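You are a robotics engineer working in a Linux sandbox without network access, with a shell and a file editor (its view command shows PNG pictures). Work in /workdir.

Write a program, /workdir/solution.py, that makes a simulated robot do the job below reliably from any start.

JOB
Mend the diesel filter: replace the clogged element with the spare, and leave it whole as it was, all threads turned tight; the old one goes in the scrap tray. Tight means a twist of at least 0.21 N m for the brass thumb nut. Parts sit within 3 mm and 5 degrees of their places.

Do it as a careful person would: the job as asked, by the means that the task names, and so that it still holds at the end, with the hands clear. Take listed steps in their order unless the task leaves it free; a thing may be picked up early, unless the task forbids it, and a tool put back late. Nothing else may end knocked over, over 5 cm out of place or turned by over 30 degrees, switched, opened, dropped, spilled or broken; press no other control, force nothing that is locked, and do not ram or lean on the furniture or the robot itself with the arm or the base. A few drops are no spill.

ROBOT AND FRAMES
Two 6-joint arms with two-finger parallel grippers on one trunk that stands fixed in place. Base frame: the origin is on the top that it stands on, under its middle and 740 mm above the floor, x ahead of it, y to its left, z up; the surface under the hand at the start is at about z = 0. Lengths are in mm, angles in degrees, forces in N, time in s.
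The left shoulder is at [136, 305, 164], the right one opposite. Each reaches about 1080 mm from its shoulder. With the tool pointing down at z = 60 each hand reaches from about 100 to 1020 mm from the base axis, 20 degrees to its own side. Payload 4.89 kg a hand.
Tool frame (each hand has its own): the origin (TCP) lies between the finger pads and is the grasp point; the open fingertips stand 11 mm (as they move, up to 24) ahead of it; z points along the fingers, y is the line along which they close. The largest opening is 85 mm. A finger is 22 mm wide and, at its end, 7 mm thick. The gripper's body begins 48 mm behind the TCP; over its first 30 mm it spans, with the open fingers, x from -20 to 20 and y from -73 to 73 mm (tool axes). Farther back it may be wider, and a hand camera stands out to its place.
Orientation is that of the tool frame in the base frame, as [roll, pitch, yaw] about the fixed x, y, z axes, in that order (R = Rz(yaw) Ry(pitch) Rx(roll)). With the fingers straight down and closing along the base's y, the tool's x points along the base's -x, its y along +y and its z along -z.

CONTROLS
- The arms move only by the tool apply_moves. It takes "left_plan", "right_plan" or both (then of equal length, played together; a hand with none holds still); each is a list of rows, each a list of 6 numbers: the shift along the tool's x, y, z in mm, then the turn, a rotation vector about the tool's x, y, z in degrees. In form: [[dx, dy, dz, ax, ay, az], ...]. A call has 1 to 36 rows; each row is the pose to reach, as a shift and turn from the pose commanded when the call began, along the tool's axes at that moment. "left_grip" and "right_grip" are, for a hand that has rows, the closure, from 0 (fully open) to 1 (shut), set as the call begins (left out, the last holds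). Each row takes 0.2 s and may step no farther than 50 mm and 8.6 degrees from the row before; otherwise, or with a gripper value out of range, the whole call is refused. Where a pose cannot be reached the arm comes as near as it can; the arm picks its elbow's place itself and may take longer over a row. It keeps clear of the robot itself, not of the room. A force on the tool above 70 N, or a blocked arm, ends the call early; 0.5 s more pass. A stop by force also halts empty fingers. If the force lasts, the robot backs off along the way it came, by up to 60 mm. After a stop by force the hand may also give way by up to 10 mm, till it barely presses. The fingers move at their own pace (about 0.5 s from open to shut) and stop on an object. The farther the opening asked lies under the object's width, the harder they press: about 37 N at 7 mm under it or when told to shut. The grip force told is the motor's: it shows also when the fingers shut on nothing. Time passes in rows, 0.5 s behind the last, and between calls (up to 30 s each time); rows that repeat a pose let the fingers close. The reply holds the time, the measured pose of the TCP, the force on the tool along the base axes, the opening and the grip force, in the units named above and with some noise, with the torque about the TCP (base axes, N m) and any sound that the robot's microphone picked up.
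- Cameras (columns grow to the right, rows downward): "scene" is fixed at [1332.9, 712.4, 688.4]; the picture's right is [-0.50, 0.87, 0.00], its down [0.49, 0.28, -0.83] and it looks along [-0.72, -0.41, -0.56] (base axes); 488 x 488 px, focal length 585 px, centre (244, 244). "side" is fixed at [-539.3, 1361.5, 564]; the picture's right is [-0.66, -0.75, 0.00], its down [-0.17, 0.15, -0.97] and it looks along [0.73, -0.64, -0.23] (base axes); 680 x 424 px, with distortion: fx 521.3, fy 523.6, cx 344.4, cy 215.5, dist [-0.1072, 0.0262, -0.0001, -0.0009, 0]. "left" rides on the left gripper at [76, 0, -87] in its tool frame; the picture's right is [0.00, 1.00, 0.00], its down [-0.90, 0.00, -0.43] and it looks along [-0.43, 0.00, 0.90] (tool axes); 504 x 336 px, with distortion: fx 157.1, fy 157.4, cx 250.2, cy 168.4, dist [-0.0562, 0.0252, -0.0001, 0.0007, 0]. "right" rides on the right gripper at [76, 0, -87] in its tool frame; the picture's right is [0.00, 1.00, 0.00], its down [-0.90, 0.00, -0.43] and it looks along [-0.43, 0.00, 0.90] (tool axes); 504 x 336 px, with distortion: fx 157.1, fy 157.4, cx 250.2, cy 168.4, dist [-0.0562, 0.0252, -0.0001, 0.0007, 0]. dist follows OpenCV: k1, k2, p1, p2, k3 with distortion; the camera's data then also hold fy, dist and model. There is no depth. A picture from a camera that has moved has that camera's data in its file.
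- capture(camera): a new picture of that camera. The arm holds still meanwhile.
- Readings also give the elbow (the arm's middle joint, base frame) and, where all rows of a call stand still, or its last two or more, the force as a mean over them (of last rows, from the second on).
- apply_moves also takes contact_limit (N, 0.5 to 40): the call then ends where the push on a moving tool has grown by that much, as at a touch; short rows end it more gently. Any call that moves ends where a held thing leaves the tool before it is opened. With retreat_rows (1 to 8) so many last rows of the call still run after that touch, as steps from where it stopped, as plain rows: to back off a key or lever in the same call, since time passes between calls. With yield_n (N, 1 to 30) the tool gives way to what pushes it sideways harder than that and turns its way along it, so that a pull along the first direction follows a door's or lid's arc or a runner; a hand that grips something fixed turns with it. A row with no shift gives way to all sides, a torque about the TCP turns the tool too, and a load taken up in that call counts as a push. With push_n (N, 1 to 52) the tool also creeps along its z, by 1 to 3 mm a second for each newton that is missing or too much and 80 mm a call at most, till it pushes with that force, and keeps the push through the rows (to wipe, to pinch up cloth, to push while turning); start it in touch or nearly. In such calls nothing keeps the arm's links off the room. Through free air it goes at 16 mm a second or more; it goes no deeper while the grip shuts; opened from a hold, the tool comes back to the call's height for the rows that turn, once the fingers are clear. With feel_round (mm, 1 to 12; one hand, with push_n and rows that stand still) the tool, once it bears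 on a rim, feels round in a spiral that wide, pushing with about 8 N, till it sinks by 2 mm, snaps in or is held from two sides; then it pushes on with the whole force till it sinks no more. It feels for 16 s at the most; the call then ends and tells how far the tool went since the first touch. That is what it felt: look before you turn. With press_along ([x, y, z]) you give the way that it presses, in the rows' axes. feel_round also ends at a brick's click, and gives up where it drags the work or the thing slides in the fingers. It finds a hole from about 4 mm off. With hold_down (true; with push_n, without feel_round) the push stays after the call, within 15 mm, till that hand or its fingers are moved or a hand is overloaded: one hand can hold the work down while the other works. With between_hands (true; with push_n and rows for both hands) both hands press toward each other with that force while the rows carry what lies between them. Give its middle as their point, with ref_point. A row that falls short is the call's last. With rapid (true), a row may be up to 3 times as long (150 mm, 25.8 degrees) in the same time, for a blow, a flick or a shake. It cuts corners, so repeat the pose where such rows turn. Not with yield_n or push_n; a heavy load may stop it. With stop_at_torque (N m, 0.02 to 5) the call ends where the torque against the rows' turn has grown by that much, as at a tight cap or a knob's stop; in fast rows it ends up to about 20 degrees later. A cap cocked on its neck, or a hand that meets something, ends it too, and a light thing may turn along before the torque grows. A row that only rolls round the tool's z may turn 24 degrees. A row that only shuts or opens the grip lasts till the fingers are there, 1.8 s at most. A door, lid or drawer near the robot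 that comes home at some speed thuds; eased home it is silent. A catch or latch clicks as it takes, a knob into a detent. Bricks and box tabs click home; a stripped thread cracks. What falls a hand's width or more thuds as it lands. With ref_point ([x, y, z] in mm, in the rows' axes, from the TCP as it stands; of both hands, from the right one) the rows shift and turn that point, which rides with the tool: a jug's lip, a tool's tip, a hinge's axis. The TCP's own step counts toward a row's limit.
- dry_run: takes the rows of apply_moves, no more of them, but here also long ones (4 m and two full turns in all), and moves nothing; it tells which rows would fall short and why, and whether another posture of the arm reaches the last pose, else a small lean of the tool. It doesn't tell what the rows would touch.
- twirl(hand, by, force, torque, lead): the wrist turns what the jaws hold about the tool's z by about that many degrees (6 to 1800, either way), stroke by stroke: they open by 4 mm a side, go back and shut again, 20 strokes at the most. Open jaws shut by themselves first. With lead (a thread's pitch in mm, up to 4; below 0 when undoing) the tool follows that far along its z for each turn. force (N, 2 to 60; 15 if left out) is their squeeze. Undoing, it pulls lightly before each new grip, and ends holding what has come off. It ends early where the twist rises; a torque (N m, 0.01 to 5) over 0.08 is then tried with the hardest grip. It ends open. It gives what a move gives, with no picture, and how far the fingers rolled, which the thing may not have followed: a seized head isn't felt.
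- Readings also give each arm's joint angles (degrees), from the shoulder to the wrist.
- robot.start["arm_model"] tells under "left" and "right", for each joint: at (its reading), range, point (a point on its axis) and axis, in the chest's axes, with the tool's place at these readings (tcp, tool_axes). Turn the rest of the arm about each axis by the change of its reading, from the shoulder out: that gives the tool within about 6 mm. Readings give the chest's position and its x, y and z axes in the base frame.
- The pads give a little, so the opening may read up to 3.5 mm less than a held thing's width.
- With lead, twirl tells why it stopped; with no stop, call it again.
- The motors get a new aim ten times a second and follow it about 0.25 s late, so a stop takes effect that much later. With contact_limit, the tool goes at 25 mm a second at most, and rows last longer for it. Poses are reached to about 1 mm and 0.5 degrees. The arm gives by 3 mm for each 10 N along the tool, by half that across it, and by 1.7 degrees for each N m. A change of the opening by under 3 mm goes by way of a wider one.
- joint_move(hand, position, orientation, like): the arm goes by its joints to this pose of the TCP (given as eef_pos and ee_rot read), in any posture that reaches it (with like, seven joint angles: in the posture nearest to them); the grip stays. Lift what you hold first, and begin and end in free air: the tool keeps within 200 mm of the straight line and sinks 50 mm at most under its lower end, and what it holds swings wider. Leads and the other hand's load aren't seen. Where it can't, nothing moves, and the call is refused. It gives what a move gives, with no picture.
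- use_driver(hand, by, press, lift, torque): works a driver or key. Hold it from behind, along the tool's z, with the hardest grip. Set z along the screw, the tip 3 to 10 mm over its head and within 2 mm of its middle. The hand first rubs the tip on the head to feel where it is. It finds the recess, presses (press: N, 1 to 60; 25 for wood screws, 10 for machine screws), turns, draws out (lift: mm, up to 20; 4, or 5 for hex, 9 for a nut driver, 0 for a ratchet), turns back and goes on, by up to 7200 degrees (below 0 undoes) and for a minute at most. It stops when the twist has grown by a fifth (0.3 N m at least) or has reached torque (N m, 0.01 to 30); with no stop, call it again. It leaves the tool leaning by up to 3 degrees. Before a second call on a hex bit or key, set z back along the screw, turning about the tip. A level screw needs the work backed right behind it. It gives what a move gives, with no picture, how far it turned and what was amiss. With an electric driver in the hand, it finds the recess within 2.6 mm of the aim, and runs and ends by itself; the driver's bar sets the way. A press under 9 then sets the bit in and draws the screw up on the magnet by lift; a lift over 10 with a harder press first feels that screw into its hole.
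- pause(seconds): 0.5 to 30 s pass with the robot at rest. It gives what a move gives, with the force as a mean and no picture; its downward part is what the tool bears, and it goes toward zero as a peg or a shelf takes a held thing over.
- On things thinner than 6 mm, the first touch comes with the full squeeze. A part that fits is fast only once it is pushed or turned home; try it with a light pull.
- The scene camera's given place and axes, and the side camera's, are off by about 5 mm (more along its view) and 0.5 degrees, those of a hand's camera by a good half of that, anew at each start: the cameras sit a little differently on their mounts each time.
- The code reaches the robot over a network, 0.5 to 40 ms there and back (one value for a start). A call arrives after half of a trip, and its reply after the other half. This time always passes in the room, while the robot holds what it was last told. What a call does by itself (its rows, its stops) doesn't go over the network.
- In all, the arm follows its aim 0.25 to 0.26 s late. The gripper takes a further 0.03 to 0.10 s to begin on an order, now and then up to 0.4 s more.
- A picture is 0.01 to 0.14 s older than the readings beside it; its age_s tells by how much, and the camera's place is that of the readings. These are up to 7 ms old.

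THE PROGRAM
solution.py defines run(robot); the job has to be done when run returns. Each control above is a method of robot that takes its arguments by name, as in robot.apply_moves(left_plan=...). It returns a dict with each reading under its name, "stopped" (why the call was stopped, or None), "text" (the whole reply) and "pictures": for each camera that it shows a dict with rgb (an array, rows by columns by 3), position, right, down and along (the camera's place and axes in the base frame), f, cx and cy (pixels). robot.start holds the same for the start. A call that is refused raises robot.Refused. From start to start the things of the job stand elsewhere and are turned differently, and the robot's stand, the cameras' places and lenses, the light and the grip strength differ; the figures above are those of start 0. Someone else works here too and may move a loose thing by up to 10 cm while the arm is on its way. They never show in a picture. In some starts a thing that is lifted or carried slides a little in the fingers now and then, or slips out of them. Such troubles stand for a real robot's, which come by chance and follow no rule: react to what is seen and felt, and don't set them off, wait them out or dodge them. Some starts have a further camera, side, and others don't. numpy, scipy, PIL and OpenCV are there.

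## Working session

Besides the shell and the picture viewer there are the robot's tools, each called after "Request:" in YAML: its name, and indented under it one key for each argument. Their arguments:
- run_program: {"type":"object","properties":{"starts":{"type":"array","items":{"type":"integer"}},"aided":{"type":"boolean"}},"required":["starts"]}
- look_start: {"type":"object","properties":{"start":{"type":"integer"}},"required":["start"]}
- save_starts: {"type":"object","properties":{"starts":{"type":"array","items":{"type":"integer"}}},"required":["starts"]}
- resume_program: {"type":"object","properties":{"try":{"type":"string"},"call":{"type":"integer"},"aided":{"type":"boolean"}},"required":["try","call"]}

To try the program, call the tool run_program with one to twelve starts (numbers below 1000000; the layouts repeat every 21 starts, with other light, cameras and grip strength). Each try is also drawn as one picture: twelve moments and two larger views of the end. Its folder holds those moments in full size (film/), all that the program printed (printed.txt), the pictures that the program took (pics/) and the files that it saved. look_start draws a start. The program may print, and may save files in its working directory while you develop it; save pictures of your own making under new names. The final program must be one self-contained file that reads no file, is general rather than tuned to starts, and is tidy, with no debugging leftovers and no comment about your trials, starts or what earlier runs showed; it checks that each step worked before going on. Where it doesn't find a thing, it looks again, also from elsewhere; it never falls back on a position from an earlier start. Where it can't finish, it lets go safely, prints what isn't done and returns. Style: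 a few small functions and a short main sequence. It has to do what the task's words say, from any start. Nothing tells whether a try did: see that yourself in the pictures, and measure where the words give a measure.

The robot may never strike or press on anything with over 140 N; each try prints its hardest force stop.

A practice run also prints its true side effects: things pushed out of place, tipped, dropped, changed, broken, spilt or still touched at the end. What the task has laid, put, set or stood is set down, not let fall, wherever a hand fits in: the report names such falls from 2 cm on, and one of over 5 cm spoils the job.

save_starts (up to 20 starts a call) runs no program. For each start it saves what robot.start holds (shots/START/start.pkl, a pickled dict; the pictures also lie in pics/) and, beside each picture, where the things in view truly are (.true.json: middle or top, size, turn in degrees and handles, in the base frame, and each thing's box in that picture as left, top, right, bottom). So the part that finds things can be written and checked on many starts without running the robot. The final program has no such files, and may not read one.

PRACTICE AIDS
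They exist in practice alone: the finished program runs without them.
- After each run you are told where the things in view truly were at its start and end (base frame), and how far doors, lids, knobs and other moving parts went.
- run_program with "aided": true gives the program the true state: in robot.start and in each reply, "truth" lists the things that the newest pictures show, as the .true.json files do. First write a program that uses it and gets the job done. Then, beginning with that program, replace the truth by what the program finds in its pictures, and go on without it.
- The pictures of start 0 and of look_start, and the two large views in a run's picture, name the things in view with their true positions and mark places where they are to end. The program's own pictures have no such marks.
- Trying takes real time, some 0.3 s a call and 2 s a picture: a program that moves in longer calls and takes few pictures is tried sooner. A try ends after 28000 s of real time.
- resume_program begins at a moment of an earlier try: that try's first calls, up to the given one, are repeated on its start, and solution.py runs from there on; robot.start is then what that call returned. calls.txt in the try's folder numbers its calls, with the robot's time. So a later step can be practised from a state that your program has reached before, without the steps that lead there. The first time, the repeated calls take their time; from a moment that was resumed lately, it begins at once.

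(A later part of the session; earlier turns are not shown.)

```bash
cd /workdir; sed -n 1,420p dev/main.py
```

```text
"""Mend the diesel filter with the left arm.

The filter is a stack on one stud: element, pressure ring, cover, thumb nut. It is taken apart, the clogged element
goes into the scrap tray, and the stack is built up again on the spare. Lengths are in mm, angles in degrees.
"""
from collections import namedtuple

import cv2
import numpy as np
from scipy import ndimage
from scipy.optimize import least_squares
from scipy.spatial.transform import Rotation

# cap: the thickness of an end cap. face, flank: colours. hold: the TCP over the foot when held. seat: the foot's
# height in the whole filter. mouth: how far over the foot the stud meets the bore; under the nut's foot is a boss.
Part = namedtuple("Part", "name radius height cap face flank hold seat mouth")
NUT = Part("thumb nut", 15.7, 10.4, 0, "yellow", "yellow", 22.4, 120.6, -4.6)
COVER = Part("cover", 29, 80, 0, "red", "red", 70, 35, 77)
RING = Part("pressure ring", 17.1, 11.7, 0, "blue", "blue", 26, 99, 0)
CLOGGED = Part("clogged element", 22, 64, 0, "dark", "dark", 57, 35, 0)
SPARE = Part("spare element", 22, 64, 4, "grey", "yellow", 57, 35, 0)
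ONE_WAY_UP = (NUT, COVER)
BORE, STUD_TOP, THREAD_START, PITCH = 4.8, 129, 128.6, 1.25
TRAY_HALF, TRAY_RIM, TRAY_FLOOR = 63, 30, 4
TIGHT = 0.34  # N m, with a margin over the twist asked for

FINGER, WRIST, REACH = 24, 242, 900  # fingertips ahead of the TCP, wrist behind it, wrist from the shoulder
WRIST_LINK, WRIST_ASIDE = 100, 133  # the wrist from the forearm's end, and from the arm's plane
FOLDED, STRETCHED = 260, 808  # the forearm's end from the shoulder
MAX_LEAN = 55
HIGH, TURNING, LOW = 320, 240, 180  # the TCP with the hand over the whole table, the camera so, the hand over the stud
LOOSE_TOP, LEEWAY = 90, 22  # the tallest loose thing's top; the clearance under a carried part
STROKE = 320
YAWS = np.arange(-135, 136, 15)
PLUMB = (0, 0)  # a heading is (yaw, lean about the closing line)
UP = np.array([0.0, 0.0, 1.0])
WOOD = np.array([0.21, -0.35, 5.0])


class Mishap(Exception):
    """A step went wrong and may be tried again."""


def unit(vectors):
    return vectors / (np.linalg.norm(vectors, axis=-1, keepdims=True) + 1e-9)


def apart(places, other):
    return np.linalg.norm(places[..., :2] - other[:2], axis=-1)


def ramp(value, zero, one):
    return np.clip((value - zero) / (one - zero), 0, 1)


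def grid(centre, reach, step):
    ticks = np.arange(-reach, reach + step / 2, step)
    return centre[:2] + np.stack(np.meshgrid(ticks, ticks), -1).reshape(-1, 2)


def at_height(places, z):
    return np.concatenate([places[..., :2], np.zeros_like(places[..., :1]) + np.asarray(z)[..., None]], -1)


def level(degrees):
    """Horizontal unit vectors."""
    angle = np.radians(degrees)
    return np.stack([np.cos(angle), np.sin(angle), 0 * angle], -1)


def tool_axes(heading):
    return Rotation.from_euler("yz", [180 - heading[1], heading[0]], degrees=True).as_matrix()


def tilt_in(axes, axis):
    """The angle about the closing line from a part's axis to the back of the hand."""
    return np.degrees(np.arctan2(axis @ axes[:, 0], -axis @ axes[:, 2]))


def is_tall(part):
    return part.height > part.radius


def opening(part):
    return min(2 * part.radius + 22, 85)


# Seeing

def tints(rgb):
    """Log red/green, log blue/green and log green."""
    red, green, blue = np.moveaxis(np.log(rgb + 8.0), -1, 0)
    return np.stack([red - green, blue - green, green], -1)


class View:
    """A picture with its camera, and its pixels sorted by their colour against that of the table's wood."""

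    def __init__(self, picture, wood=WOOD, mount=np.zeros(6)):
        self.picture = picture
        self.rgb = cv2.GaussianBlur(np.asarray(picture["rgb"], np.float32), (0, 0), 0.6)
        red, blue, light = np.moveaxis(tints(self.rgb) - wood, -1, 0)
        glare = ramp(self.rgb[..., 1], 225, 245)
        self.colours = dict(
            wood=ramp(np.hypot(red / 0.09, blue / 0.13), 1.3, 0.7) * ramp(light, -1.0, -0.7),
            red=ramp(red, 0.25, 0.45),
            blue=ramp(red, -0.2, -0.35) * ramp(blue, 0.35, 0.5),
            yellow=np.maximum(ramp(blue, -0.15, -0.35) * ramp(red, 0.6, 0.4), glare),
            grey=np.maximum(ramp(np.hypot(red + 0.15, blue - 0.25), 0.28, 0.16) * ramp(light, -1.3, -1.0), glare),
            dark=ramp(light, -0.4, -0.8) * ramp(np.hypot(red, blue - 0.1), 0.35, 0.25))
        self.remount(mount)

    def remount(self, mount):
        """Correct the camera's given pose by a shift and a turn in its own axes."""
        axes = np.array([self.picture[key] for key in ("right", "down", "along")], float).T
        self.eye = np.array(self.picture["position"], float) + axes @ mount[:3]
        self.axes = axes @ Rotation.from_rotvec(mount[3:], degrees=True).as_matrix()

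    def project(self, points):
        lens = self.picture
        x, y, z = np.moveaxis((points - self.eye) @ self.axes, -1, 0)
        x, y = np.clip(np.stack([x, y]) / np.maximum(z, 1e-3), -3, 3)
        k1, k2, p1, p2, k3 = lens.get("dist", [0] * 5)
        square = x * x + y * y
        gain = 1 + square * (k1 + square * (k2 + square * k3))
        column = lens["f"] * (x * gain + 2 * p1 * x * y + p2 * (square + 2 * x * x)) + lens["cx"]
        row = lens.get("fy", lens["f"]) * (y * gain + 2 * p2 * x * y + p1 * (square + 2 * y * y)) + lens["cy"]
        return np.stack([column, row], -1) - 0.5

    def shows(self, colour, points):
        """How much each point looks like the colour; 0 outside the picture."""
        column, row = np.moveaxis(np.round(self.project(points)).astype(int), -1, 0)
        inside = row.clip(0, self.rgb.shape[0] - 1), column.clip(0, self.rgb.shape[1] - 1)
        return self.colours[colour][inside] * (inside[0] == row) * (inside[1] == column)

    def sample(self, pixels):
        return cv2.remap(self.rgb, pixels.astype(np.float32), None, cv2.INTER_LINEAR, borderMode=cv2.BORDER_REPLICATE)

    def contrast(self, pixels, normals):
        return np.linalg.norm(self.sample(pixels + normals) - self.sample(pixels - normals), axis=-1)

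    def trace(self, points, pieces):
        """Pixel, normal and length in the picture of short pieces of a line."""
        pixels = self.project(points)
        runs = 10 * (self.project(points + pieces / 10) - pixels)
        return pixels, unit(runs)[..., ::-1] * [1, -1], np.linalg.norm(runs, axis=-1)

    def edge_match(self, points, pieces):
        """The share of each line that runs along edges in the picture."""
        pixels, normals, lengths = self.trace(points, pieces)
        step = np.maximum(self.contrast(pixels, normals) - self.contrast(pixels, normals[..., ::-1] * [1, -1]), 0)
        return np.average(step / (step + 15), 1, lengths + 1e-6)


class Cylinders:
    """A part at many poses, as one view sees it."""

    def __init__(self, view, part, middles, axes):
        self.view, self.part, self.middles = view, part, middles[:, None]
        to_eye = view.eye - middles
        over = np.sum(to_eye * axes, -1, keepdims=True)
        aside = to_eye - over * axes
        distance = np.linalg.norm(aside, axis=-1, keepdims=True) + 1e-9
        self.axes = (axes * np.where(over < 0, -1, 1))[:, None]
        self.near = (aside / distance)[:, None]
        self.side = np.cross(self.axes, self.near)
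        self.half = np.arccos(np.minimum(part.radius / distance, 1))  # of the flank that is in sight
        self.face_area = np.pi * part.radius * np.maximum(np.abs(over) - part.height / 2, 0)[:, 0]
        self.flank_area = 2 * part.height * np.maximum(distance - part.radius, 0)[:, 0] + 1e-9

    def points(self, radius, angle, height):
        angle, radius, height = (np.asarray(value)[..., None] for value in (angle, radius, height))
        return self.middles + radius * (np.cos(angle) * self.near + np.sin(angle) * self.side) + height * self.axes

    def outline(self, n):
        """Points and pieces along the face's far rim, the bore, both rims of the flank and its two sides."""
        part, half, top, m = self.part, self.half, self.part.height / 2, n // 4
        sweep, counts = np.linspace(-1, 1, 2 * n + 1)[1::2], [n, n // 2, 2 * n + 2 * m]
        angle = np.hstack([np.pi + (np.pi - half) * sweep, 0 * half + np.pi * sweep[::2], half * sweep, half * sweep,
                           np.repeat(half, m, 1), np.repeat(-half, m, 1)])
        radius = np.repeat([part.radius, BORE, part.radius], counts)
        height = np.r_[np.repeat([top, top - part.cap, part.cap - top], [n + n // 2, n, n]),
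                       np.tile(np.linspace(-0.7, 0.7, m), 2) * top]
        faced = self.face_area[:, None] > 0
        arcs = np.repeat(np.hstack([(np.pi - half) * faced, 2 * np.pi * faced, half]), counts, 1) * 2 / n
        pieces = self.points(radius * arcs, angle + np.pi / 2, 0) - self.middles
        pieces[:, -2 * m:] = self.axes * part.height / m
        return self.points(radius, angle, height), pieces

    def colour_match(self):
        part = self.part
        face = self.points(0.7 * part.radius, np.arange(8) * np.pi / 4, part.height / 2)
        flank = self.points(part.radius, self.half * np.tile([-0.6, 0, 0.6], 3),
                            np.repeat([-0.3, 0, 0.3], 3) * part.height)
        shares = [self.view.shows(part.face, face).mean(1), self.view.shows(part.flank, flank).mean(1)]
        return np.average(shares, 0, np.sqrt([self.face_area, self.flank_area]))


def match(view, part, middles, axes=UP):
    """How well the view agrees with the part at each pose, from 0 to 1."""
    axes = np.broadcast_to(axes, middles.shape)
    colour = Cylinders(view, part, middles, axes).colour_match()
    likely = np.argsort(-colour)[:8000]
    score = np.zeros(len(middles))
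    score[likely] = view.edge_match(*Cylinders(view, part, middles[likely], axes[likely]).outline(12))
    return score * colour


def refine(model, guess, spread):
    """Adjust values till the outlines of model(values), a list of (view, part, middle, axis), lie on edges."""
    def traces(values):
        return [(view, *view.trace(*(a[0] for a in Cylinders(view, part, middle[None], axis[None]).outline(24))))
                for view, part, middle, axis in model(values)]

    values, spread = np.array(guess, float), np.array(spread, float)
    for reach in (3, 3, 2, 2, 1.5, 1.5, 1, 1):
        lines = traces(values)
        pixels, normals, lengths = (np.concatenate([line[k] for line in lines]) for k in (1, 2, 3))
        shifts = np.linspace(-reach - 1, reach + 1, 41)
        steps = np.vstack([view.contrast(at[:, None] + shifts[:, None] * across[:, None], across[:, None])
                           for view, at, across, _ in lines])
        peak = steps.max(1)
        crest = np.maximum(steps - 0.8 * peak[:, None], 1e-9)
        gaps = crest @ shifts / crest.sum(1)
        weights = np.minimum(lengths, 4) / 3 * peak / (peak + 20) * ramp(np.abs(gaps), reach + 0.5, 0)
        slopes = 100 * np.array([np.sum((np.vstack([line[1] for line in traces(values + nudge)]) - pixels) * normals, 1)
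                                 for nudge in np.diag(spread) / 100])
        values += spread * np.linalg.solve(slopes * weights @ slopes.T + np.eye(len(values)),
                                           slopes @ (weights * gaps) + (guess - values) / spread)
    return values


def best_pose(views, part, middles, axes, propped=False):
    """The score, middle and axis of the pose that most views agree on; only a propped one is also raised and tipped."""
    def scores(middles, axes):
        return np.sort([match(view, part, middles, axes) for view in views], 0)[-3:].mean(0)

    def placed(change):
        return middles[best] + change[:3], Rotation.from_rotvec(change[3:], degrees=True).apply(axes[best])

    best = np.argmax(scores(middles, axes) * (0.9 + 0.1 * np.abs(axes[:, 2])))
    spread = [5, 5, 5, 10, 10, 10] if propped else [5, 5, 1e-3, 1e-3, 1e-3, 10]
    middle, axis = placed(refine(lambda change: [(view, part, *placed(change)) for view in views], np.zeros(6), spread))
    return scores(middle[None], axis)[0], middle, axis


def propped_pose(views, part, near):
    """The score, middle and axis of a part that leans on something or lies on top of it."""
    step = part.radius / 5
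    middles = np.vstack([at_height(grid(near, 3 * step, step), near[2] + step * rise) for rise in range(-2, 8)])
    axes = np.vstack([tool_axes((yaw, lean))[:, 2] for lean in range(90, 181, 15) for yaw in range(0, 360, 15)])
    return best_pose(views, part, np.repeat(middles, len(axes), 0), np.tile(axes, (len(middles), 1)), propped=True)


def seated(part, places):
    return at_height(places, part.seat + part.height / 2)


def filter_match(view, places):
    return sum(match(view, part, seated(part, places)) for part in (COVER, NUT)) / 2


def filter_places(views, centre, reach):
    """Places where the views agree on a closed filter, with their scores, the likeliest first."""
    places, size = grid(centre, reach, 4), reach // 2 + 1
    scores = np.mean([ndimage.maximum_filter(filter_match(view, places).reshape(size, size), 5) for view in views], 0)
    scores = scores.ravel()
    for _ in range(5):
        best = np.argmax(scores)
        yield places[best], scores[best]
        scores[apart(places, places[best]) < 80] = -1


def calibrate(views, near):
    """The stud's place and the hand camera's mounting error, from views all round the closed filter."""
    def model(values):
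        for view in views:
            view.remount(values[2:])
        return [(view, part, seated(part, values[:2]), UP) for view in views for part in (NUT, COVER)]

    def misses(values):
        model(values)
        pixels = [view.project(seated(NUT, values[:2])) for view in views]
        return np.r_[2 * np.ravel(np.subtract(pixels, seen)), (values - guess) / spread]

    places = grid(near, 24, 1)
    seen = [view.project(seated(NUT, places[np.argmax(filter_match(view, places))])) for view in views]
    guess, spread = np.r_[near, np.zeros(6)], np.array([50, 50, 2.5, 2.5, 2.5, 0.3, 0.3, 0.3])
    values = refine(model, least_squares(misses, guess, loss="soft_l1").x, spread)
    return values[:2], values[2:]


def wood_tint(views, stud):
    """The table's colour, taken round the filter."""
    points = at_height(stud, 0) + np.vstack([radius * level(np.arange(0, 360, 6)) for radius in (70, 85, 100)])
    return np.median(np.vstack([tints(view.sample(view.project(points[None]))[0]) for view in views]), 0)


def tray_match(view, poses):
    """How well the view agrees with the square tray at each (x, y, turn)."""
    outward = level(poses[:, 2:] + np.repeat([0, 90, 180, 270], 5))
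    along = np.cross(UP, outward)
    rim = TRAY_HALF * (outward + np.tile(np.linspace(-0.7, 0.7, 5), 4)[:, None] * along)
    middles = at_height(poses, TRAY_RIM)[:, None]
    inside, outside = (view.shows("wood", middles + scale * rim).mean(1) for scale in (0.8, 1.3))
    colour = (1 - inside) * np.minimum(outside + 0.3, 1)
    likely = np.argsort(-colour)[:8000]
    score = np.zeros(len(poses))
    score[likely] = view.edge_match((middles + rim)[likely], along[likely])
    return score * colour


def find_tray(view, around, reach):
    best = np.r_[around[:2], 45]
    for reach, step, turns in ((reach, 6, np.arange(-45, 45, 7.5)), (8, 1.5, np.arange(-8, 9, 2))):
        poses = np.vstack([at_height(grid(best, reach, step), best[2] + turn) for turn in turns])
        scores = tray_match(view, poses)
        best = poses[np.argmax(scores)]
    return scores.max(), best


def held_axes(poses):
    """A held part's pose is its top face's middle in the tool's frame and its tilt about the closing line."""
    tilt = np.radians(poses[..., 3:])
    return np.sin(tilt) * [1, 0, 0] - np.cos(tilt) * UP


def find_held(view, arm, usual):
    """The score and pose of the part in the fingers, sought about its usual pose."""
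    def placed(poses):
        axes = held_axes(poses)
        return arm.position + (poses[..., :3] - axes * part.height / 2) @ arm.axes.T, axes @ arm.axes.T

    part = arm.load
    tilts = np.arange(-36, 37, 3) if is_tall(part) else 0
    shifts = np.stack(np.meshgrid(np.arange(-12, 13), 0, np.arange(-12, 31, 1.5), tilts), -1).reshape(-1, 4)
    plausible = np.exp(-np.sum((shifts / [25, 1, 100, 70]) ** 2, 1))
    best = usual + shifts[np.argmax(match(view, part, *placed(usual + shifts)) * plausible)]
    best = refine(lambda pose: [(view, part, *placed(pose))], best, [4, 1, 4, 5 if is_tall(part) else 0.1])
    return match(view, part, *placed(best[None]))[0], best


# Moving

class Arm:
    """The left arm. aim is the pose commanded, position and axes the pose measured."""

    def __init__(self, robot):
        self.robot, self.load, self.lost = robot, None, None
        self.shoulder = np.add(robot.start["arm_model"]["left"]["point"][0], robot.start["chest position"])
        self.read(robot.start)
        self.aim, self.aim_axes, self.heading = self.position, self.axes, self.heading_of(self.axes)

    def read(self, reply):
        self.position = np.array(reply["left_eef_pos"], float)
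        self.axes = Rotation.from_euler("xyz", reply["left_ee_rot"], degrees=True).as_matrix()
        self.gap, self.twist = reply["left_finger_gap"], reply["left_ft_torque"][2]
        self.joints = reply["left_joint angles"]

    def heading_of(self, axes):
        yaw = np.degrees(np.arctan2(-axes[0, 1], axes[1, 1]))
        yaw += 360 * round((self.joints[-1] - self.joints[0] - yaw) / 360)
        return yaw, np.degrees(np.arctan2(-axes[2, 0], -axes[2, 2]))

    def rows(self, poses):
        """Poses of (x, y, z, yaw, lean) as rows of a plan."""
        turns = Rotation.from_matrix([self.aim_axes.T @ tool_axes(pose[3:]) for pose in poses])
        return np.c_[(poses[:, :3] - self.aim) @ self.aim_axes, turns.as_rotvec(degrees=True)]

    def play(self, rows, **options):
        """Play rows; True if the touch or twist that the options ask for has ended them."""
        try:
            reply = self.robot.apply_moves(left_plan=rows.tolist(), **options)
        except self.robot.Refused as refusal:
            raise Mishap(refusal)
        self.read(reply)
        self.aim = self.aim + self.aim_axes @ rows[-1, :3]
        self.aim_axes = self.aim_axes @ Rotation.from_rotvec(rows[-1, 3:], degrees=True).as_matrix()
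        stopped, fell_short = reply["stopped"] or "", np.linalg.norm(self.aim - self.position) > 8
        if stopped or fell_short or {"yield_n", "push_n"} & set(options):
            self.aim, self.aim_axes = self.position, self.axes
        if self.load and (self.gap < 2 * self.load.radius - 8 or "left the tool" in stopped):
            self.load, self.lost = None, self.load
            raise Mishap("it slipped out of the fingers")
        if (stopped or fell_short) and not options:
            self.heading = self.heading_of(self.axes)
            raise Mishap(stopped or "the arm fell short")
        return bool(stopped)

    def move(self, position, heading=None, step=None, via=(), **options):
        """Go to a pose, straight or via others, in rows of step mm; True if a touch has ended the move."""
        self.heading = self.heading if heading is None else heading
        path = np.array([[*self.aim, *self.heading_of(self.aim_axes)], *via, [*position, *self.heading]])
        legs = np.diff(path, axis=0) / ([step or (35 if self.load else 45)] * 3 + [8, 8])
        marks = np.cumsum([0, *np.maximum(*(np.linalg.norm(leg, axis=1) for leg in np.hsplit(legs, [3])))])
        ticks = np.linspace(0, marks[-1], int(marks[-1]) + 2)[1:]
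        poses = np.stack([np.interp(ticks, marks, values) for values in path.T], 1)
        return any(self.play(self.rows(call), **options) for call in np.array_split(poses, len(poses) // 30 + 1))

    def touch_down(self, height, step=4, limit=3, **options):
        """Lower the TCP towards a height; True if a touch has ended that."""
        return self.move(at_height(self.aim, height), step=step, contact_limit=limit, **options)

    def rise(self, height):
        if self.aim[2] < height - 3:
            self.move(at_height(self.aim, height))

    def nearest(self, position):
        """The position, moved along the line from the shoulder till the plumb hand reaches it."""
        farthest = np.sqrt(REACH ** 2 - (position[2] + WRIST - self.shoulder[2]) ** 2)
        distance = apart(position, self.shoulder)
        share = np.clip(distance, FOLDED, farthest) / distance
        return at_height(self.shoulder + share * (position - self.shoulder), position[2])

    def travel(self, position, heading):
        """Go up and across; a hand that leans much hangs plumb on the way."""
        self.rise(min(position[2], TURNING))
        if abs(self.heading[1]) > 10:
            self.move(self.nearest(self.aim), (self.heading[0], 0))
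        if abs(heading[1]) > 10:
```

```bash
cd /workdir; sed -n 420,760p dev/main.py
```

```text
        if abs(heading[1]) > 10:
            self.move(self.nearest(position), (heading[0], 0))
        self.move(position, heading)

    def forearm_end(self, position, axes):
        wrist = position - WRIST * axes[:, 2]
        x, y, _ = wrist - self.shoulder
        bearing = np.degrees(np.arctan2(y, x) + np.arcsin(min(WRIST_ASIDE / np.hypot(x, y), 1)))
        return wrist + WRIST_LINK * unit(np.cross(axes[:, 2], level(bearing - 90)))

    def strain(self, position, axes):
        """By how much the arm is folded or stretched too far at a pose."""
        span = np.linalg.norm(self.forearm_end(position, axes) - self.shoulder)
        return max(FOLDED - span, span - STRETCHED, 0)

    def reaches(self, position, heading):
        """True if the hand can come down to a pose from above."""
        high = at_height(position, TURNING)
        poses = np.array([[*self.nearest(high), heading[0], 0], [*high, *heading], [*position, *heading]])
        return "fall short" not in self.robot.dry_run(left_plan=self.rows(poses).tolist())["text"]

    def settle(self, goal, point=np.zeros(3), within=0.7):
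        """Trim the pose till a point that rides with the tool is at the goal."""
        for _ in range(3):
            miss = goal - self.position - self.axes @ point
            if np.linalg.norm(miss * [1, 1, 0.5]) < within:
                break
            self.move(self.aim + (miss if np.linalg.norm(miss) > 3 else 0.7 * miss))

    def roll(self, angle, feed=0, press=0, step=22, **options):
        """Turn about the fingers' axis, clockwise from above, while advancing by press and then by feed."""
        shares = np.linspace(0, 1, int(abs(angle) / step) + 2)[1:]
        rows = np.array([[0, 0, press + feed * share, 0, 0, angle * share] for share in shares])
        stopped = self.play(rows, **options)
        self.heading = self.heading_of(self.aim_axes)[0], self.heading[1]
        return stopped

    def wind(self, wrist):
        self.roll(self.joints[-1] - wrist)

    def set_gap(self, gap):
        self.load = None
        if abs(gap - self.gap) > 2:
            self.play(np.zeros((1, 6)), left_grip=1 - gap / 85)

    def clasp(self, part):
        self.set_gap(2 * part.radius - 13)
        if abs(self.gap - 2 * part.radius) > 5:
            raise Mishap("the fingers have missed it")
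        self.load = part

    def picture(self):
        return self.robot.capture(camera="left")["pictures"]["left"]


def hand_hull(arm, part, tcp, axes):
    """Points on the underside of the opened hand and the wrist."""
    finger = opening(part) / 2
    tips = [[x, side * y, 22] for x in (-11, 0, 11) for y in (part.radius + 4, finger + 8) for side in (-1, 1)]
    balls = np.array([[0, finger + 10, -15, 13], [0, -finger - 10, -15, 13], [0, 60, -50, 18], [0, -60, -50, 18],
                      [82, 0, -105, 20], [0, 0, -100, 42], [0, 0, -170, 42], [0, 0, -WRIST, 70]])
    centres = [*(tcp + balls[:, :3] @ axes.T), arm.forearm_end(tcp, axes)]
    skin = np.vstack([-UP, 0.87 * level(np.arange(0, 360, 45)) - UP / 2])
    return np.vstack([tcp + tips @ axes.T] + [at + size * skin for at, size in zip(centres, [*balls[:, 3], 70])])


def resting_height(part, axis):
    """The height of a part's middle over what it rests on."""
    boss = max(-part.mouth, 0) * (axis[2] > 0.5)
    return part.radius * np.linalg.norm(axis[:2]) + part.height / 2 * abs(axis[2]) + boss


def tcp_on(part, middle, axis, axes):
    """Where the TCP goes to hold a part by its nearer end, with the fingertips clear of what it rests on."""
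    pad, nearer = 8 if is_tall(part) else 18, axis if axis @ axes[:, 2] < 0 else -axis
    tcp = middle + nearer * (part.hold - pad - part.height / 2) - pad * axes[:, 2]
    tips = tcp[2] + FINGER * axes[2, 2] - 11 * abs(axes[2, 0])
    return tcp + UP * max(middle[2] - resting_height(part, axis) + 1.5 - tips, 0)


def look_height(part):
    """The TCP's height for a good look at a part that may be as high up as the stud."""
    return max(STUD_TOP + 7 + FINGER + part.height, LOW)


# Knowing where things are

class Bench:
    """What is known of the table: the stud, the tray, the bare wood, and the parts that are off the stud."""
    CELL, SPAN = 4, 640

    def __init__(self, robot):
        self.arm, self.wood, self.mount = Arm(robot), WOOD, np.zeros(6)
        self.stud = self.tray = self.room = self.skyline = None
        self.pose, self.inverted = None, False  # of the part in the fingers: its nearer end, and if that is its foot
        self.places, self.axes, self.unsure = {}, {}, set()  # unsure: parts that may be the wrong way up
        self.vantages, self.failed = [], []

    def look(self):
        return View(self.arm.picture(), self.wood, self.mount)

    def look_from(self, place, height, yaw=0):
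        """Look down from over a place, or from as near as the arm reaches."""
        self.arm.travel(self.arm.nearest(at_height(place, height)), (yaw, 0))
        return self.look()

    def chart(self, views):
        """Map the room on the bare wood, and the height from which wood is seen past things; off the table, -1."""
        def clear(height):
            witnesses = sum(view.shows("wood", at_height(cells, height)) > 0.6 for view in views)
            return ndimage.binary_opening(witnesses.reshape(2 * self.SPAN // self.CELL + 1, -1) > 1, iterations=2)

        cells = grid(self.stud, self.SPAN, self.CELL)
        patches, _ = ndimage.label(clear(0))
        bare = patches == np.argmax(np.bincount(patches[patches > 0], minlength=2))
        table = cv2.fillConvexPoly(np.zeros(bare.shape), cv2.convexHull(np.argwhere(bare)[:, ::-1]), 1)
        skyline = np.min([np.where(clear(height), height, 280) for height in range(20, 200, 20)], 0)
        self.room, self.skyline = self.CELL * ndimage.distance_transform_edt(bare), np.where(table, skyline * ~bare, -1)

    def cells(self, places):
        index = np.round((places[..., :2] - self.stud + self.SPAN) / self.CELL).astype(int)
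        return tuple(np.moveaxis(index.clip(0, 2 * self.SPAN // self.CELL)[..., ::-1], -1, 0))

    def cap(self, places, height):
        """Lower the skyline where what was seen is known to move or to come off."""
        cells = self.cells(places)
        self.skyline[cells] = np.minimum(self.skyline[cells], height)

    def off_tray(self, places):
        """How far the places are outside the tray's rim."""
        sides = level(self.tray[2] + np.array([0, 90]))[:, :2]
        return np.abs((places[..., :2] - self.tray[:2]) @ sides.T).max(-1) - TRAY_HALF

    def floors(self, places, part):
        """The height of what a loose part would rest on: the table, the tray or the filter as far as it is built."""
        built = STUD_TOP if is_tall(part) else part.seat + part.mouth
        return np.where(apart(places, self.stud) < COVER.radius, built, TRAY_FLOOR * (self.off_tray(places) < 0))

    def heights(self, places, part):
        """A cautious guess of how high things other than the part stand at the places."""
        off_tray, off_stud = self.off_tray(places), apart(places, self.stud)
        heights = np.select([off_stud < 10, off_stud < COVER.radius, off_tray < -8, off_tray < 8],
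                            [STUD_TOP + 5, self.floors(places, part), TRAY_FLOOR, TRAY_RIM],
                            self.skyline[self.cells(places)])
        for other, place in self.places.items():
            if other != part:
                heights = np.maximum(heights, (apart(places, place) < other.radius + 8) * (other.height + 10))
        return heights

    def clear_heights(self, places, heading):
        """The lowest TCP heights at which the hand and the part in it pass over the places."""
        arm, part, axes = self.arm, self.arm.load, tool_axes(heading)
        sag = LEEWAY + part.radius * np.linalg.norm((axes @ held_axes(self.pose))[:2])
        skirt = np.vstack([radius * level(np.arange(0, 360, 30)) for radius in (part.radius / 2, part.radius + 6)])
        hull = np.vstack([hand_hull(arm, part, arm.aim, axes) - arm.aim - 8 * UP] +
                         [axes @ self.held_point(depth) + skirt - sag * UP for depth in (0, part.height)])
        return np.max(self.heights(places[..., None, :2] + hull[:, :2], part) - hull[:, 2], -1)

    def free_spot(self):
        """A roomy place on bare wood for the held part, by a short and low way; most so for one that could roll."""
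        arm, part, places = self.arm, self.arm.load, grid(self.stud, self.SPAN, 3 * self.CELL)
        room = np.minimum(self.room[self.cells(places)], self.off_tray(places))
        for other, place in self.places.items():
            if other != part:
                room = np.minimum(room, apart(places, place) - other.radius - 10)
        fit_for_it = (room > part.radius + 20) & (np.abs(apart(places, arm.shoulder) - 590) < 250)
        if not fit_for_it.any():
            raise Mishap("there is no room for it on the table")
        places, room = places[fit_for_it], room[fit_for_it]
        lift = self.clear_heights(np.linspace(arm.aim[:2], places, 8), arm.heading).mean(0) - part.hold
        risk = lift * apart(places, arm.aim) / (200 if is_tall(part) else 1000)
        return places[np.argmax(np.minimum(room, 85) - risk)]

    def awkwardness(self, part, middle, axis, heading):
        """How crowded, strained and twisted the arm is when it holds a part with a heading."""
        axes = tool_axes(heading)
        tcp = tcp_on(part, middle, axis, axes)
        hull = hand_hull(self.arm, part, tcp, axes)
        crowding = np.clip(self.heights(hull, part) - hull[:, 2], 0, 20).sum()
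        strain = max(self.arm.strain(position, axes) for position in (tcp, at_height(tcp, TURNING)))
        return crowding + 10 * strain + 0.1 * abs(heading[0])

    def best_heading(self, part, options):
        """Of (cost, middle, axis, heading), the cheapest heading that the arm reaches; those that failed cost more."""
        def cost(option):
            return option[0] + sum(60 for failed in self.failed if np.abs(np.subtract(failed, option[3])).max() < 20)

        for _, middle, axis, heading in sorted(options, key=cost)[:25]:
            if self.arm.reaches(tcp_on(part, middle, axis, tool_axes(heading)), heading):
                return heading
        raise Mishap("it is out of reach")

    def search(self, views, part, around, reach, skyline=20):
        """The score, middle and axis of a loose part, standing or lying, where such a part can be."""
        places = grid(around, reach, 2.5)
        off_stud, highest = apart(places, self.stud), self.skyline[self.cells(places)]
        possible = (highest >= 0) & (highest <= skyline) | (self.off_tray(places) < 0) | (off_stud < 90)
        for other, place in self.places.items():
            if other != part and other.flank == part.flank:
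                possible &= apart(places, place) > other.radius + 4
        floors = at_height(places, self.floors(places, part))[possible & (off_stud > (45 if is_tall(part) else 8))]
        if not len(floors):
            return 0, at_height(around, 0), UP
        upright = -UP if self.axes.get(part, UP)[2] < -0.5 else UP
        lying, ways = floors + part.radius * UP, level(np.arange(0, 180, 12))
        lying = lying[np.argsort(-sum(view.shows(part.flank, lying) for view in views))[:3000]]
        middles = np.vstack([floors + resting_height(part, upright) * UP, np.repeat(lying, len(ways), 0)])
        axes = np.vstack([np.tile(upright, (len(floors), 1)), np.tile(ways, (len(lying), 1))])
        return best_pose(views, part, middles, axes)

    def hold_changed(self):
        """Look whether the part has slid or turned in the fingers, and note how it sits now."""
        score, pose = find_held(self.look(), self.arm, self.pose)
        changed = score > 0.2 and np.any(np.abs(pose - self.pose) > [3, 3, 3, 4])
        if changed:
            self.pose = np.array([pose[0], 0, *pose[2:]])
        return changed

    def held_point(self, depth):
        """The point of the held part's axis at a depth from its nearer end, in the tool's frame."""
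        return self.pose[:3] - held_axes(self.pose) * depth


def look_round(arm, place, height):
    """Three pictures from round a place, or from as near as the arm reaches."""
    arm.travel(arm.nearest(at_height(place, height)), (arm.heading[0], 0))
    pictures = []
    for wrist in sorted((-120, 0, 120), key=lambda wrist: abs(wrist - arm.joints[-1])):
        arm.wind(wrist)
        pictures.append(arm.picture())
    return pictures


def find_filter(bench):
    """Find the stud, learn the table's colour and correct the hand camera; the pictures taken."""
    arm = bench.arm
    arm.rise(HIGH)
    views = [View(picture) for picture in arm.robot.start["pictures"].values()]
    views += [View(arm.picture()), View(arm.robot.capture(camera="scene")["pictures"]["scene"])]
    for guess, _ in filter_places(views, arm.shoulder + [450, -100, 0], 520):
        pictures = look_round(arm, guess, HIGH)
        place, score = next(filter_places([View(picture) for picture in pictures], guess, 120))
        if score > 0.35:
            bench.wood = wood_tint([View(picture) for picture in pictures], place)
            arm.move(at_height(place, HIGH))
            pictures += look_round(arm, place, LOW)
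            bench.stud, bench.mount = calibrate([View(picture, bench.wood) for picture in pictures], place)
            arm.wind(0)
            return pictures
    raise Mishap("the closed filter is nowhere to be seen")


def survey(bench):
    """Find the filter, the tray, the spare and the bare table."""
    views = [View(picture, bench.wood, bench.mount) for picture in find_filter(bench)]
    homeward = unit(bench.arm.shoulder[:2] - bench.stud)
    bench.vantages = [bench.stud + distance * homeward for distance in (0, 190, 380)]
    inboard = look_round(bench.arm, bench.stud + 170 * np.array([-homeward[1], homeward[0]]), HIGH)
    overviews = [bench.look_from(vantage, HIGH) for vantage in bench.vantages[1:]]
    bench.chart(views + overviews + [View(picture, bench.wood, bench.mount) for picture in inboard])
    score, bench.tray = max((find_tray(view, view.eye, 330) for view in overviews + views[:1]), key=lambda f: f[0])
    if score < 0.45:
        raise Mishap("the scrap tray is nowhere to be seen")
    score, place, _ = bench.search(overviews + views[:3], SPARE, bench.vantages[1], 500, skyline=120)
    if score < 0.3:
        raise Mishap("the spare is nowhere to be seen")
    bench.places[SPARE], bench.axes[SPARE] = place, UP
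    cells = grid(bench.stud, bench.SPAN, bench.CELL)
    bench.cap(cells[(apart(cells, place) < 2 * SPARE.radius) | (bench.off_tray(cells) < 15)], 0)
    bench.cap(cells[apart(cells, bench.stud) < 70], SPARE.seat)


def spot(bench, part):
    """Look for a loose part where it was last, then from all sides and from farther off; its middle and axis."""
    def views_round(place, height):
        return [View(picture, bench.wood, bench.mount) for picture in look_round(bench.arm, place, height)]

    last, finds = bench.places[part], []
    bench.arm.set_gap(85)
    if part in bench.axes:
        score, middle, axis = bench.search([bench.look_from(last, look_height(part))], part, last, 130)
        if score > 0.42 and abs(axis @ bench.axes[part]) > 0.97:
            return middle, axis
    for place in [last] + bench.vantages:
        score, middle, _ = bench.search(views_round(place, HIGH), part, place, 330)
        if score > 0.15:
            views = views_round(middle, TURNING)
            resting = bench.search(views, part, middle, 60)
            propped = propped_pose(views, part, resting[1]) if resting[0] < 0.55 else resting
            finds.append(propped if propped[0] > 1.2 * resting[0] else resting)
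            if finds[-1][0] > 0.42:
                break
    score, middle, axis = max(finds, key=lambda found: found[0], default=(0, last, UP))
    if score < 0.25:
        raise Mishap("it is nowhere to be seen")
    return middle, axis


def feel_top(arm, place, lowest):
    """The height of the face round a part's bore, felt with the fingertips; None if it is not above lowest."""
    arm.set_gap(26)
    arm.settle(at_height(place, arm.position[2]), within=1)
    touched, top = arm.touch_down(lowest + FINGER, step=5), arm.position[2] - FINGER
    arm.rise(arm.aim[2] + 10)
    return top if touched else None


def feel_on_stud(bench, part):
    """The height of a part's foot on the stud, felt with the fingertips; None if it is not to be seen there."""
    arm = bench.arm
    arm.set_gap(opening(part))
    view = bench.look_from(bench.stud, look_height(part))
    middles = np.arange(part.seat - 6, STUD_TOP - part.mouth + 6) + part.height / 2
    if match(view, part, at_height(np.tile(bench.stud, (len(middles), 1)), middles)).max() < 0.25:
        return None
    top = feel_top(arm, bench.stud, part.seat + part.height - 5)
    return top and top - part.height


# Handling

def take_hold(bench, part, middle, axis):
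    """Shut the fingers on a part and note how it sits in them."""
    arm = bench.arm
    bench.inverted = axis @ arm.axes[:, 2] > 0
    nearer = -axis if bench.inverted else axis
    x, _, z = (middle + nearer * part.height / 2 - arm.position) @ arm.axes
    bench.pose = np.array([x, 0, z, tilt_in(arm.axes, nearer)])
    bench.inverted &= part in ONE_WAY_UP
    arm.clasp(part)


def grasps(bench, part, middle, axis, leans):
    """The ways to take a loose part; a fallen one is taken aslant, so that the hand can lean over and right it."""
    bearing = np.degrees(np.arctan2(axis[1], axis[0]))
    yaws = YAWS if abs(axis[2]) > 0.97 else bearing + np.array([-180, 0, 180])
    for heading in [(yaw, lean) for yaw in yaws[np.abs(yaws) < 145] for lean in leans]:
        tilt = abs(tilt_in(tool_axes(heading), axis))
        effort = (heading[1] ** 2 + (tilt if part in ONE_WAY_UP else min(tilt, 180 - tilt)) ** 2) / 60
        yield effort + bench.awkwardness(part, middle, axis, heading), middle, axis, heading
```

```bash
cd /workdir; sed -n 760,1060p dev/main.py
```

```text
def hover_over(bench, part, middle, axis):
    arm = bench.arm
    heading = bench.best_heading(part, grasps(bench, part, middle, axis, range(-50, 51, 5)))
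    tcp = tcp_on(part, middle, axis, tool_axes(heading))
    hover = tcp[2] + (55 if is_tall(part) else 35)
    arm.set_gap(opening(part))
    arm.travel(at_height(tcp, TURNING), heading)
    arm.move(at_height(tcp, max(hover, LOOSE_TOP + FINGER)))
    if hover < arm.aim[2] - 3 and arm.touch_down(hover, step=5):
        raise Mishap("something is in the hand's way")


def close_in(bench, part):
    """Find a loose part and hover over it, following it if it moves; its middle and its axis, from foot to top."""
    for _ in range(4):
        middle, axis = spot(bench, part)
        agreement = axis @ bench.axes.get(part, np.zeros(3))
        if abs(agreement) < 0.7 and part in ONE_WAY_UP:
            bench.unsure.add(part)
        bench.places[part], bench.axes[part] = middle, -axis if agreement < -0.7 else axis
        hover_over(bench, part, middle, bench.axes[part])
        middles = at_height(grid(middle, 21, 1.5), middle[2])
        score, middle, axis = best_pose([bench.look()], part, middles, np.tile(bench.axes[part], (len(middles), 1)))
        if score > 0.3 and apart(middle, bench.places[part]) < 8:
            return middle, axis
    raise Mishap("it is not where it seems to be")


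def pick_up(bench, part):
    """Take a loose part; True if it is known to have stood the right way up."""
    arm = bench.arm
    middle, axis = close_in(bench, part)
    tcp = tcp_on(part, middle, axis, tool_axes(arm.heading))
    arm.settle(at_height(tcp, arm.position[2]), within=1.5)
    if arm.touch_down(tcp[2], step=5, limit=4) and arm.position[2] > tcp[2] + 7:
        raise Mishap("the fingers have met something on the way down")
    rest = max(arm.position[2] - tcp[2] - 2, 0) * UP
    arm.settle(tcp + rest)
    take_hold(bench, part, middle + rest, axis)
    arm.move(arm.aim + 15 * UP, step=10)
    return axis[2] > 0.97 and part not in bench.unsure


def carry(bench, place, heading):
    """Take the held part straight to over a place, as low as the things on the way allow."""
    arm = bench.arm
    poses = np.linspace([*arm.aim, *arm.heading], [*at_height(place, 0), *heading], 30)
    needed = np.array([bench.clear_heights(pose, pose[3:]) for pose in poses])
    distances = np.array([apart(poses, pose) for pose in poses])
    poses[:, 2] = np.max(needed - 3 * np.maximum(distances - 15, 0), 1)
    arm.rise(poses[0, 2])
    arm.move(poses[-1, :3], heading, via=poses[1:-1])


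def landing(bench, place):
    """The heading, middle and axis for the held part at a place: upright if the hand can lean so far, or else lying."""
    part, tilt = bench.arm.load, bench.pose[3]
    upright = not bench.inverted and abs(tilt) < MAX_LEAN + 15
    lean = np.clip(-tilt if upright else np.copysign(90, tilt) - tilt, -MAX_LEAN, MAX_LEAN)

    def option(yaw):
        axis = tool_axes((yaw, lean)) @ held_axes(bench.pose) * (-1 if bench.inverted else 1)
        middle = at_height(place, bench.floors(place, part) + resting_height(part, axis))
        regrasp = 0 if upright else min(grasp[0] for grasp in grasps(bench, part, middle, axis, (-45, 45)))
        return bench.awkwardness(part, middle, axis, (yaw, lean)) + regrasp, middle, axis, (yaw, lean)

    heading = bench.best_heading(part, map(option, YAWS))
    return heading, *option(heading[0])[1:3]


def bring(bench, place):
    """Bring the held part over a place, ready to land; the TCP, middle and axis that it will then rest with."""
    for _ in range(3):
        heading, middle, axis = landing(bench, place)
        rest = middle - tool_axes(heading) @ bench.held_point(bench.arm.load.height / 2)
        carry(bench, rest, heading)
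        if not bench.hold_changed():
            break
    return rest, middle, axis


def set_down(bench, rest, middle, axis):
    """Lower the held part by touch to where it rests, and let go."""
    arm, part = bench.arm, bench.arm.load
    if arm.aim[2] > rest[2] + 45:
        arm.move(rest + 35 * UP)
    if not arm.touch_down(rest[2] + 8, step=5):
        arm.touch_down(rest[2] - 8, step=2)
    if not -6 < arm.position[2] - rest[2] < 19:
        bench.room[bench.cells(grid(middle, 40, bench.CELL))] = 0
        raise Mishap("it has not come to rest where it should")
    bench.places[part], bench.axes[part] = middle, axis
    arm.set_gap(opening(part))
    arm.rise(max(arm.aim[2] + 60, LOW))


def park(bench):
    """Set the held part down on a free spot; if it may be upside down, feel whether its top is there."""
    arm, part = bench.arm, bench.arm.load
    place = bench.free_spot()
    set_down(bench, *bring(bench, place))
    if part in bench.unsure and abs(bench.axes[part][2]) > 0.5:
        top = resting_height(part, UP) + part.height / 2
        arm.travel(at_height(place, LOW), PLUMB)
        arm.move(at_height(place, max(top + FINGER + 20, LOOSE_TOP + FINGER)))
        bench.axes[part] = UP if (feel_top(arm, place, top - 8) or 0) > top - 2.3 else -UP
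        bench.unsure.remove(part)


def grip_on_stud(bench, part, foot):
    arm = bench.arm
    tcp = at_height(bench.stud, foot + part.hold)
    if arm.aim[2] > tcp[2] + 5 and arm.move(tcp, step=5, contact_limit=5):
        raise Mishap("the fingers have met something on the way down")
    arm.settle(tcp)
    take_hold(bench, part, at_height(bench.stud, foot + part.height / 2), UP)


def regrip_nut(bench, wrist, foot):
    bench.arm.set_gap(2 * NUT.radius + 13)
    bench.arm.wind(wrist)
    grip_on_stud(bench, NUT, foot)


def unscrew(bench, foot):
    """Undo the nut stroke by stroke till a light pull lifts it."""
    arm, feed = bench.arm, PITCH * STROKE / 360
    for stroke in range(12):
        regrip_nut(bench, -STROKE / 2, min(foot + stroke * feed, THREAD_START))
        arm.roll(-STROKE, -feed)
        if not arm.move(arm.aim + 8 * UP, step=4, contact_limit=5):
            arm.move(arm.aim + 12 * UP)
            return arm.wind(0)
    raise Mishap("it does not come off the thread")


def may_be_on_stud(bench, part):
    return apart(bench.places.get(part, bench.stud), bench.stud) < 45


def take(bench, part):
    """Get a part into the fingers, from the stud or from wherever it has got to; True if it stood the right way up."""
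    foot = feel_on_stud(bench, part) if may_be_on_stud(bench, part) else None
    bench.places.setdefault(part, bench.stud)
    if foot is None:
        return pick_up(bench, part)
    foot = part.seat if abs(foot - part.seat) < 2.5 else foot
    if part is NUT:
        unscrew(bench, foot)
    else:
        bench.arm.set_gap(opening(part))
        grip_on_stud(bench, part, foot)
        bench.arm.move(at_height(bench.stud, max(foot, STUD_TOP) + 5 + part.hold), step=12, yield_n=3)
    return True


def put_aside(bench, part):
    take(bench, part)
    park(bench)
    score, bench.places[part], _ = bench.search([bench.look()], part, bench.places[part], 130)
    if score < 0.3:
        raise Mishap("it is not where it was set down")


def update_tray(bench, view):
    """True if the tray is still where it was."""
    score, tray = find_tray(view, bench.tray, 130)
    unmoved = score < 0.4 or apart(tray, bench.tray) < 15
    bench.tray = tray if score > 0.4 else bench.tray
    return unmoved


def scrap(bench, part):
    """Set the part down in the middle of the tray."""
    take(bench, part)
    for _ in range(3):
        resting = bring(bench, bench.tray[:2])
        if update_tray(bench, bench.look()):
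            break
    set_down(bench, *resting)
    view = bench.look_from(bench.tray, LOW)
    update_tray(bench, view)
    score, bench.places[part], _ = bench.search([view], part, bench.tray, 130)
    if score < 0.25 or bench.off_tray(bench.places[part]) > -15:
        raise Mishap("it is not in the tray")


def enter(bench):
    """Lower the held part till the stud is in its bore, feeling round for it if need be; its foot's height then."""
    arm, part = bench.arm, bench.arm.load
    foot, tip = bench.held_point(part.height), at_height(bench.stud, STUD_TOP - part.mouth)

    def depth():
        return tip[2] - (arm.position + arm.axes @ foot)[2]

    if arm.touch_down(arm.aim[2] + depth() + 4, step=5, limit=4):
        raise Mishap("it has met something short of the stud")
    arm.settle(tip + 4 * UP, foot, within=0.5)
    if arm.touch_down(arm.aim[2] + depth() - 10, step=2) and depth() < 4:
        arm.play(np.zeros((2, 6)), push_n=6, feel_round=4, press_along=(-arm.aim_axes[2]).tolist())
    if depth() < 2:
        raise Mishap("the stud has not found its bore")
    return tip[2] - depth()


def is_seated(bench, part):
    """A nut counts as seated once it is on its thread."""
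    foot = feel_on_stud(bench, part)
    return foot is not None and part.seat - 3 < foot < (THREAD_START if part is NUT else part.seat) + 2.5


def fit(bench, part):
    """Slide a part over the stud down to its seat; the nut only as far as its thread."""
    arm = bench.arm
    if not (may_be_on_stud(bench, part) and is_seated(bench, part)):
        for _ in range(5):
            if take(bench, part):
                break
            park(bench)
        else:
            raise Mishap("it will not stand upright")
        bring(bench, bench.stud)
        bench.places[part] = bench.stud
        to_go = enter(bench) - part.seat
        if part is not NUT:
            rest = arm.position[2] - to_go
            if to_go > 8:
                arm.touch_down(rest + 6, step=5, limit=12, yield_n=2)
            arm.touch_down(rest - 6, step=2, limit=6)
        if not is_seated(bench, part):
            raise Mishap("it is not on its seat")
    bench.places.pop(part, None)


def screw_down(bench, part):
    """Run the nut down its thread, then twist it in small steps till it is tight."""
    arm, feed = bench.arm, PITCH * STROKE / 360
    fit(bench, part)
    start = min(arm.position[2] - 10 - FINGER - part.height, THREAD_START)
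    for stroke in range(10):
        foot = max(start - stroke * feed, part.seat)
        regrip_nut(bench, STROKE / 2, foot)
        if not arm.roll(STROKE, feed, press=0.7, step=10, stop_at_torque=0.22):
            continue
        regrip_nut(bench, 0, foot)
        for _ in range(15):
            arm.roll(3)
            if arm.twist > TIGHT:
                if (feel_on_stud(bench, part) or STUD_TOP) > part.seat + 2.5:
                    raise Mishap("it has gone tight above its seat")
                return
    raise Mishap("it does not go tight")


def free_hand(bench):
    """After a mishap: note where a part fell, put down what the hand still holds, and draw back."""
    arm = bench.arm
    if arm.lost:
        bench.axes.pop(arm.lost, None)
        bench.places[arm.lost], arm.lost = arm.position, None
    if arm.load:
        clear = at_height(arm.aim, max(arm.aim[2], STUD_TOP + 5 + arm.load.hold))
        if apart(arm.position, bench.stud) > 40 or not arm.move(clear, step=5, contact_limit=15):
            park(bench)
    if arm.aim[2] < LOW - 3:
        arm.set_gap(min(arm.gap + 22, 85))
        arm.rise(LOW)


def persist(bench, step, *parts):
    """Do a step, starting it afresh after a mishap; True once it is done."""
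    bench.failed.clear()
    for attempt in range(10):
        try:
            if attempt:
                free_hand(bench)
            step(bench, *parts)
            return True
        except Mishap as mishap:
            bench.failed.append(bench.arm.heading)
            print(" ".join([step.__name__] + [part.name for part in parts]) + ":", mishap)
    return False


def withdraw(bench):
    free_hand(bench)
    bench.arm.travel(bench.arm.nearest(at_height(bench.arm.aim, HIGH)), PLUMB)


def run(robot):
    bench = Bench(robot)
    steps = [(survey,), (put_aside, NUT), (put_aside, COVER), (put_aside, RING), (scrap, CLOGGED),
             (fit, SPARE), (fit, RING), (fit, COVER), (screw_down, NUT)]
    while steps and persist(bench, *steps[0]):
        steps.pop(0)
    persist(bench, withdraw)
    for step, *parts in steps:
        print("Not done:", step.__name__.replace("_", " "), *(part.name for part in parts))
```

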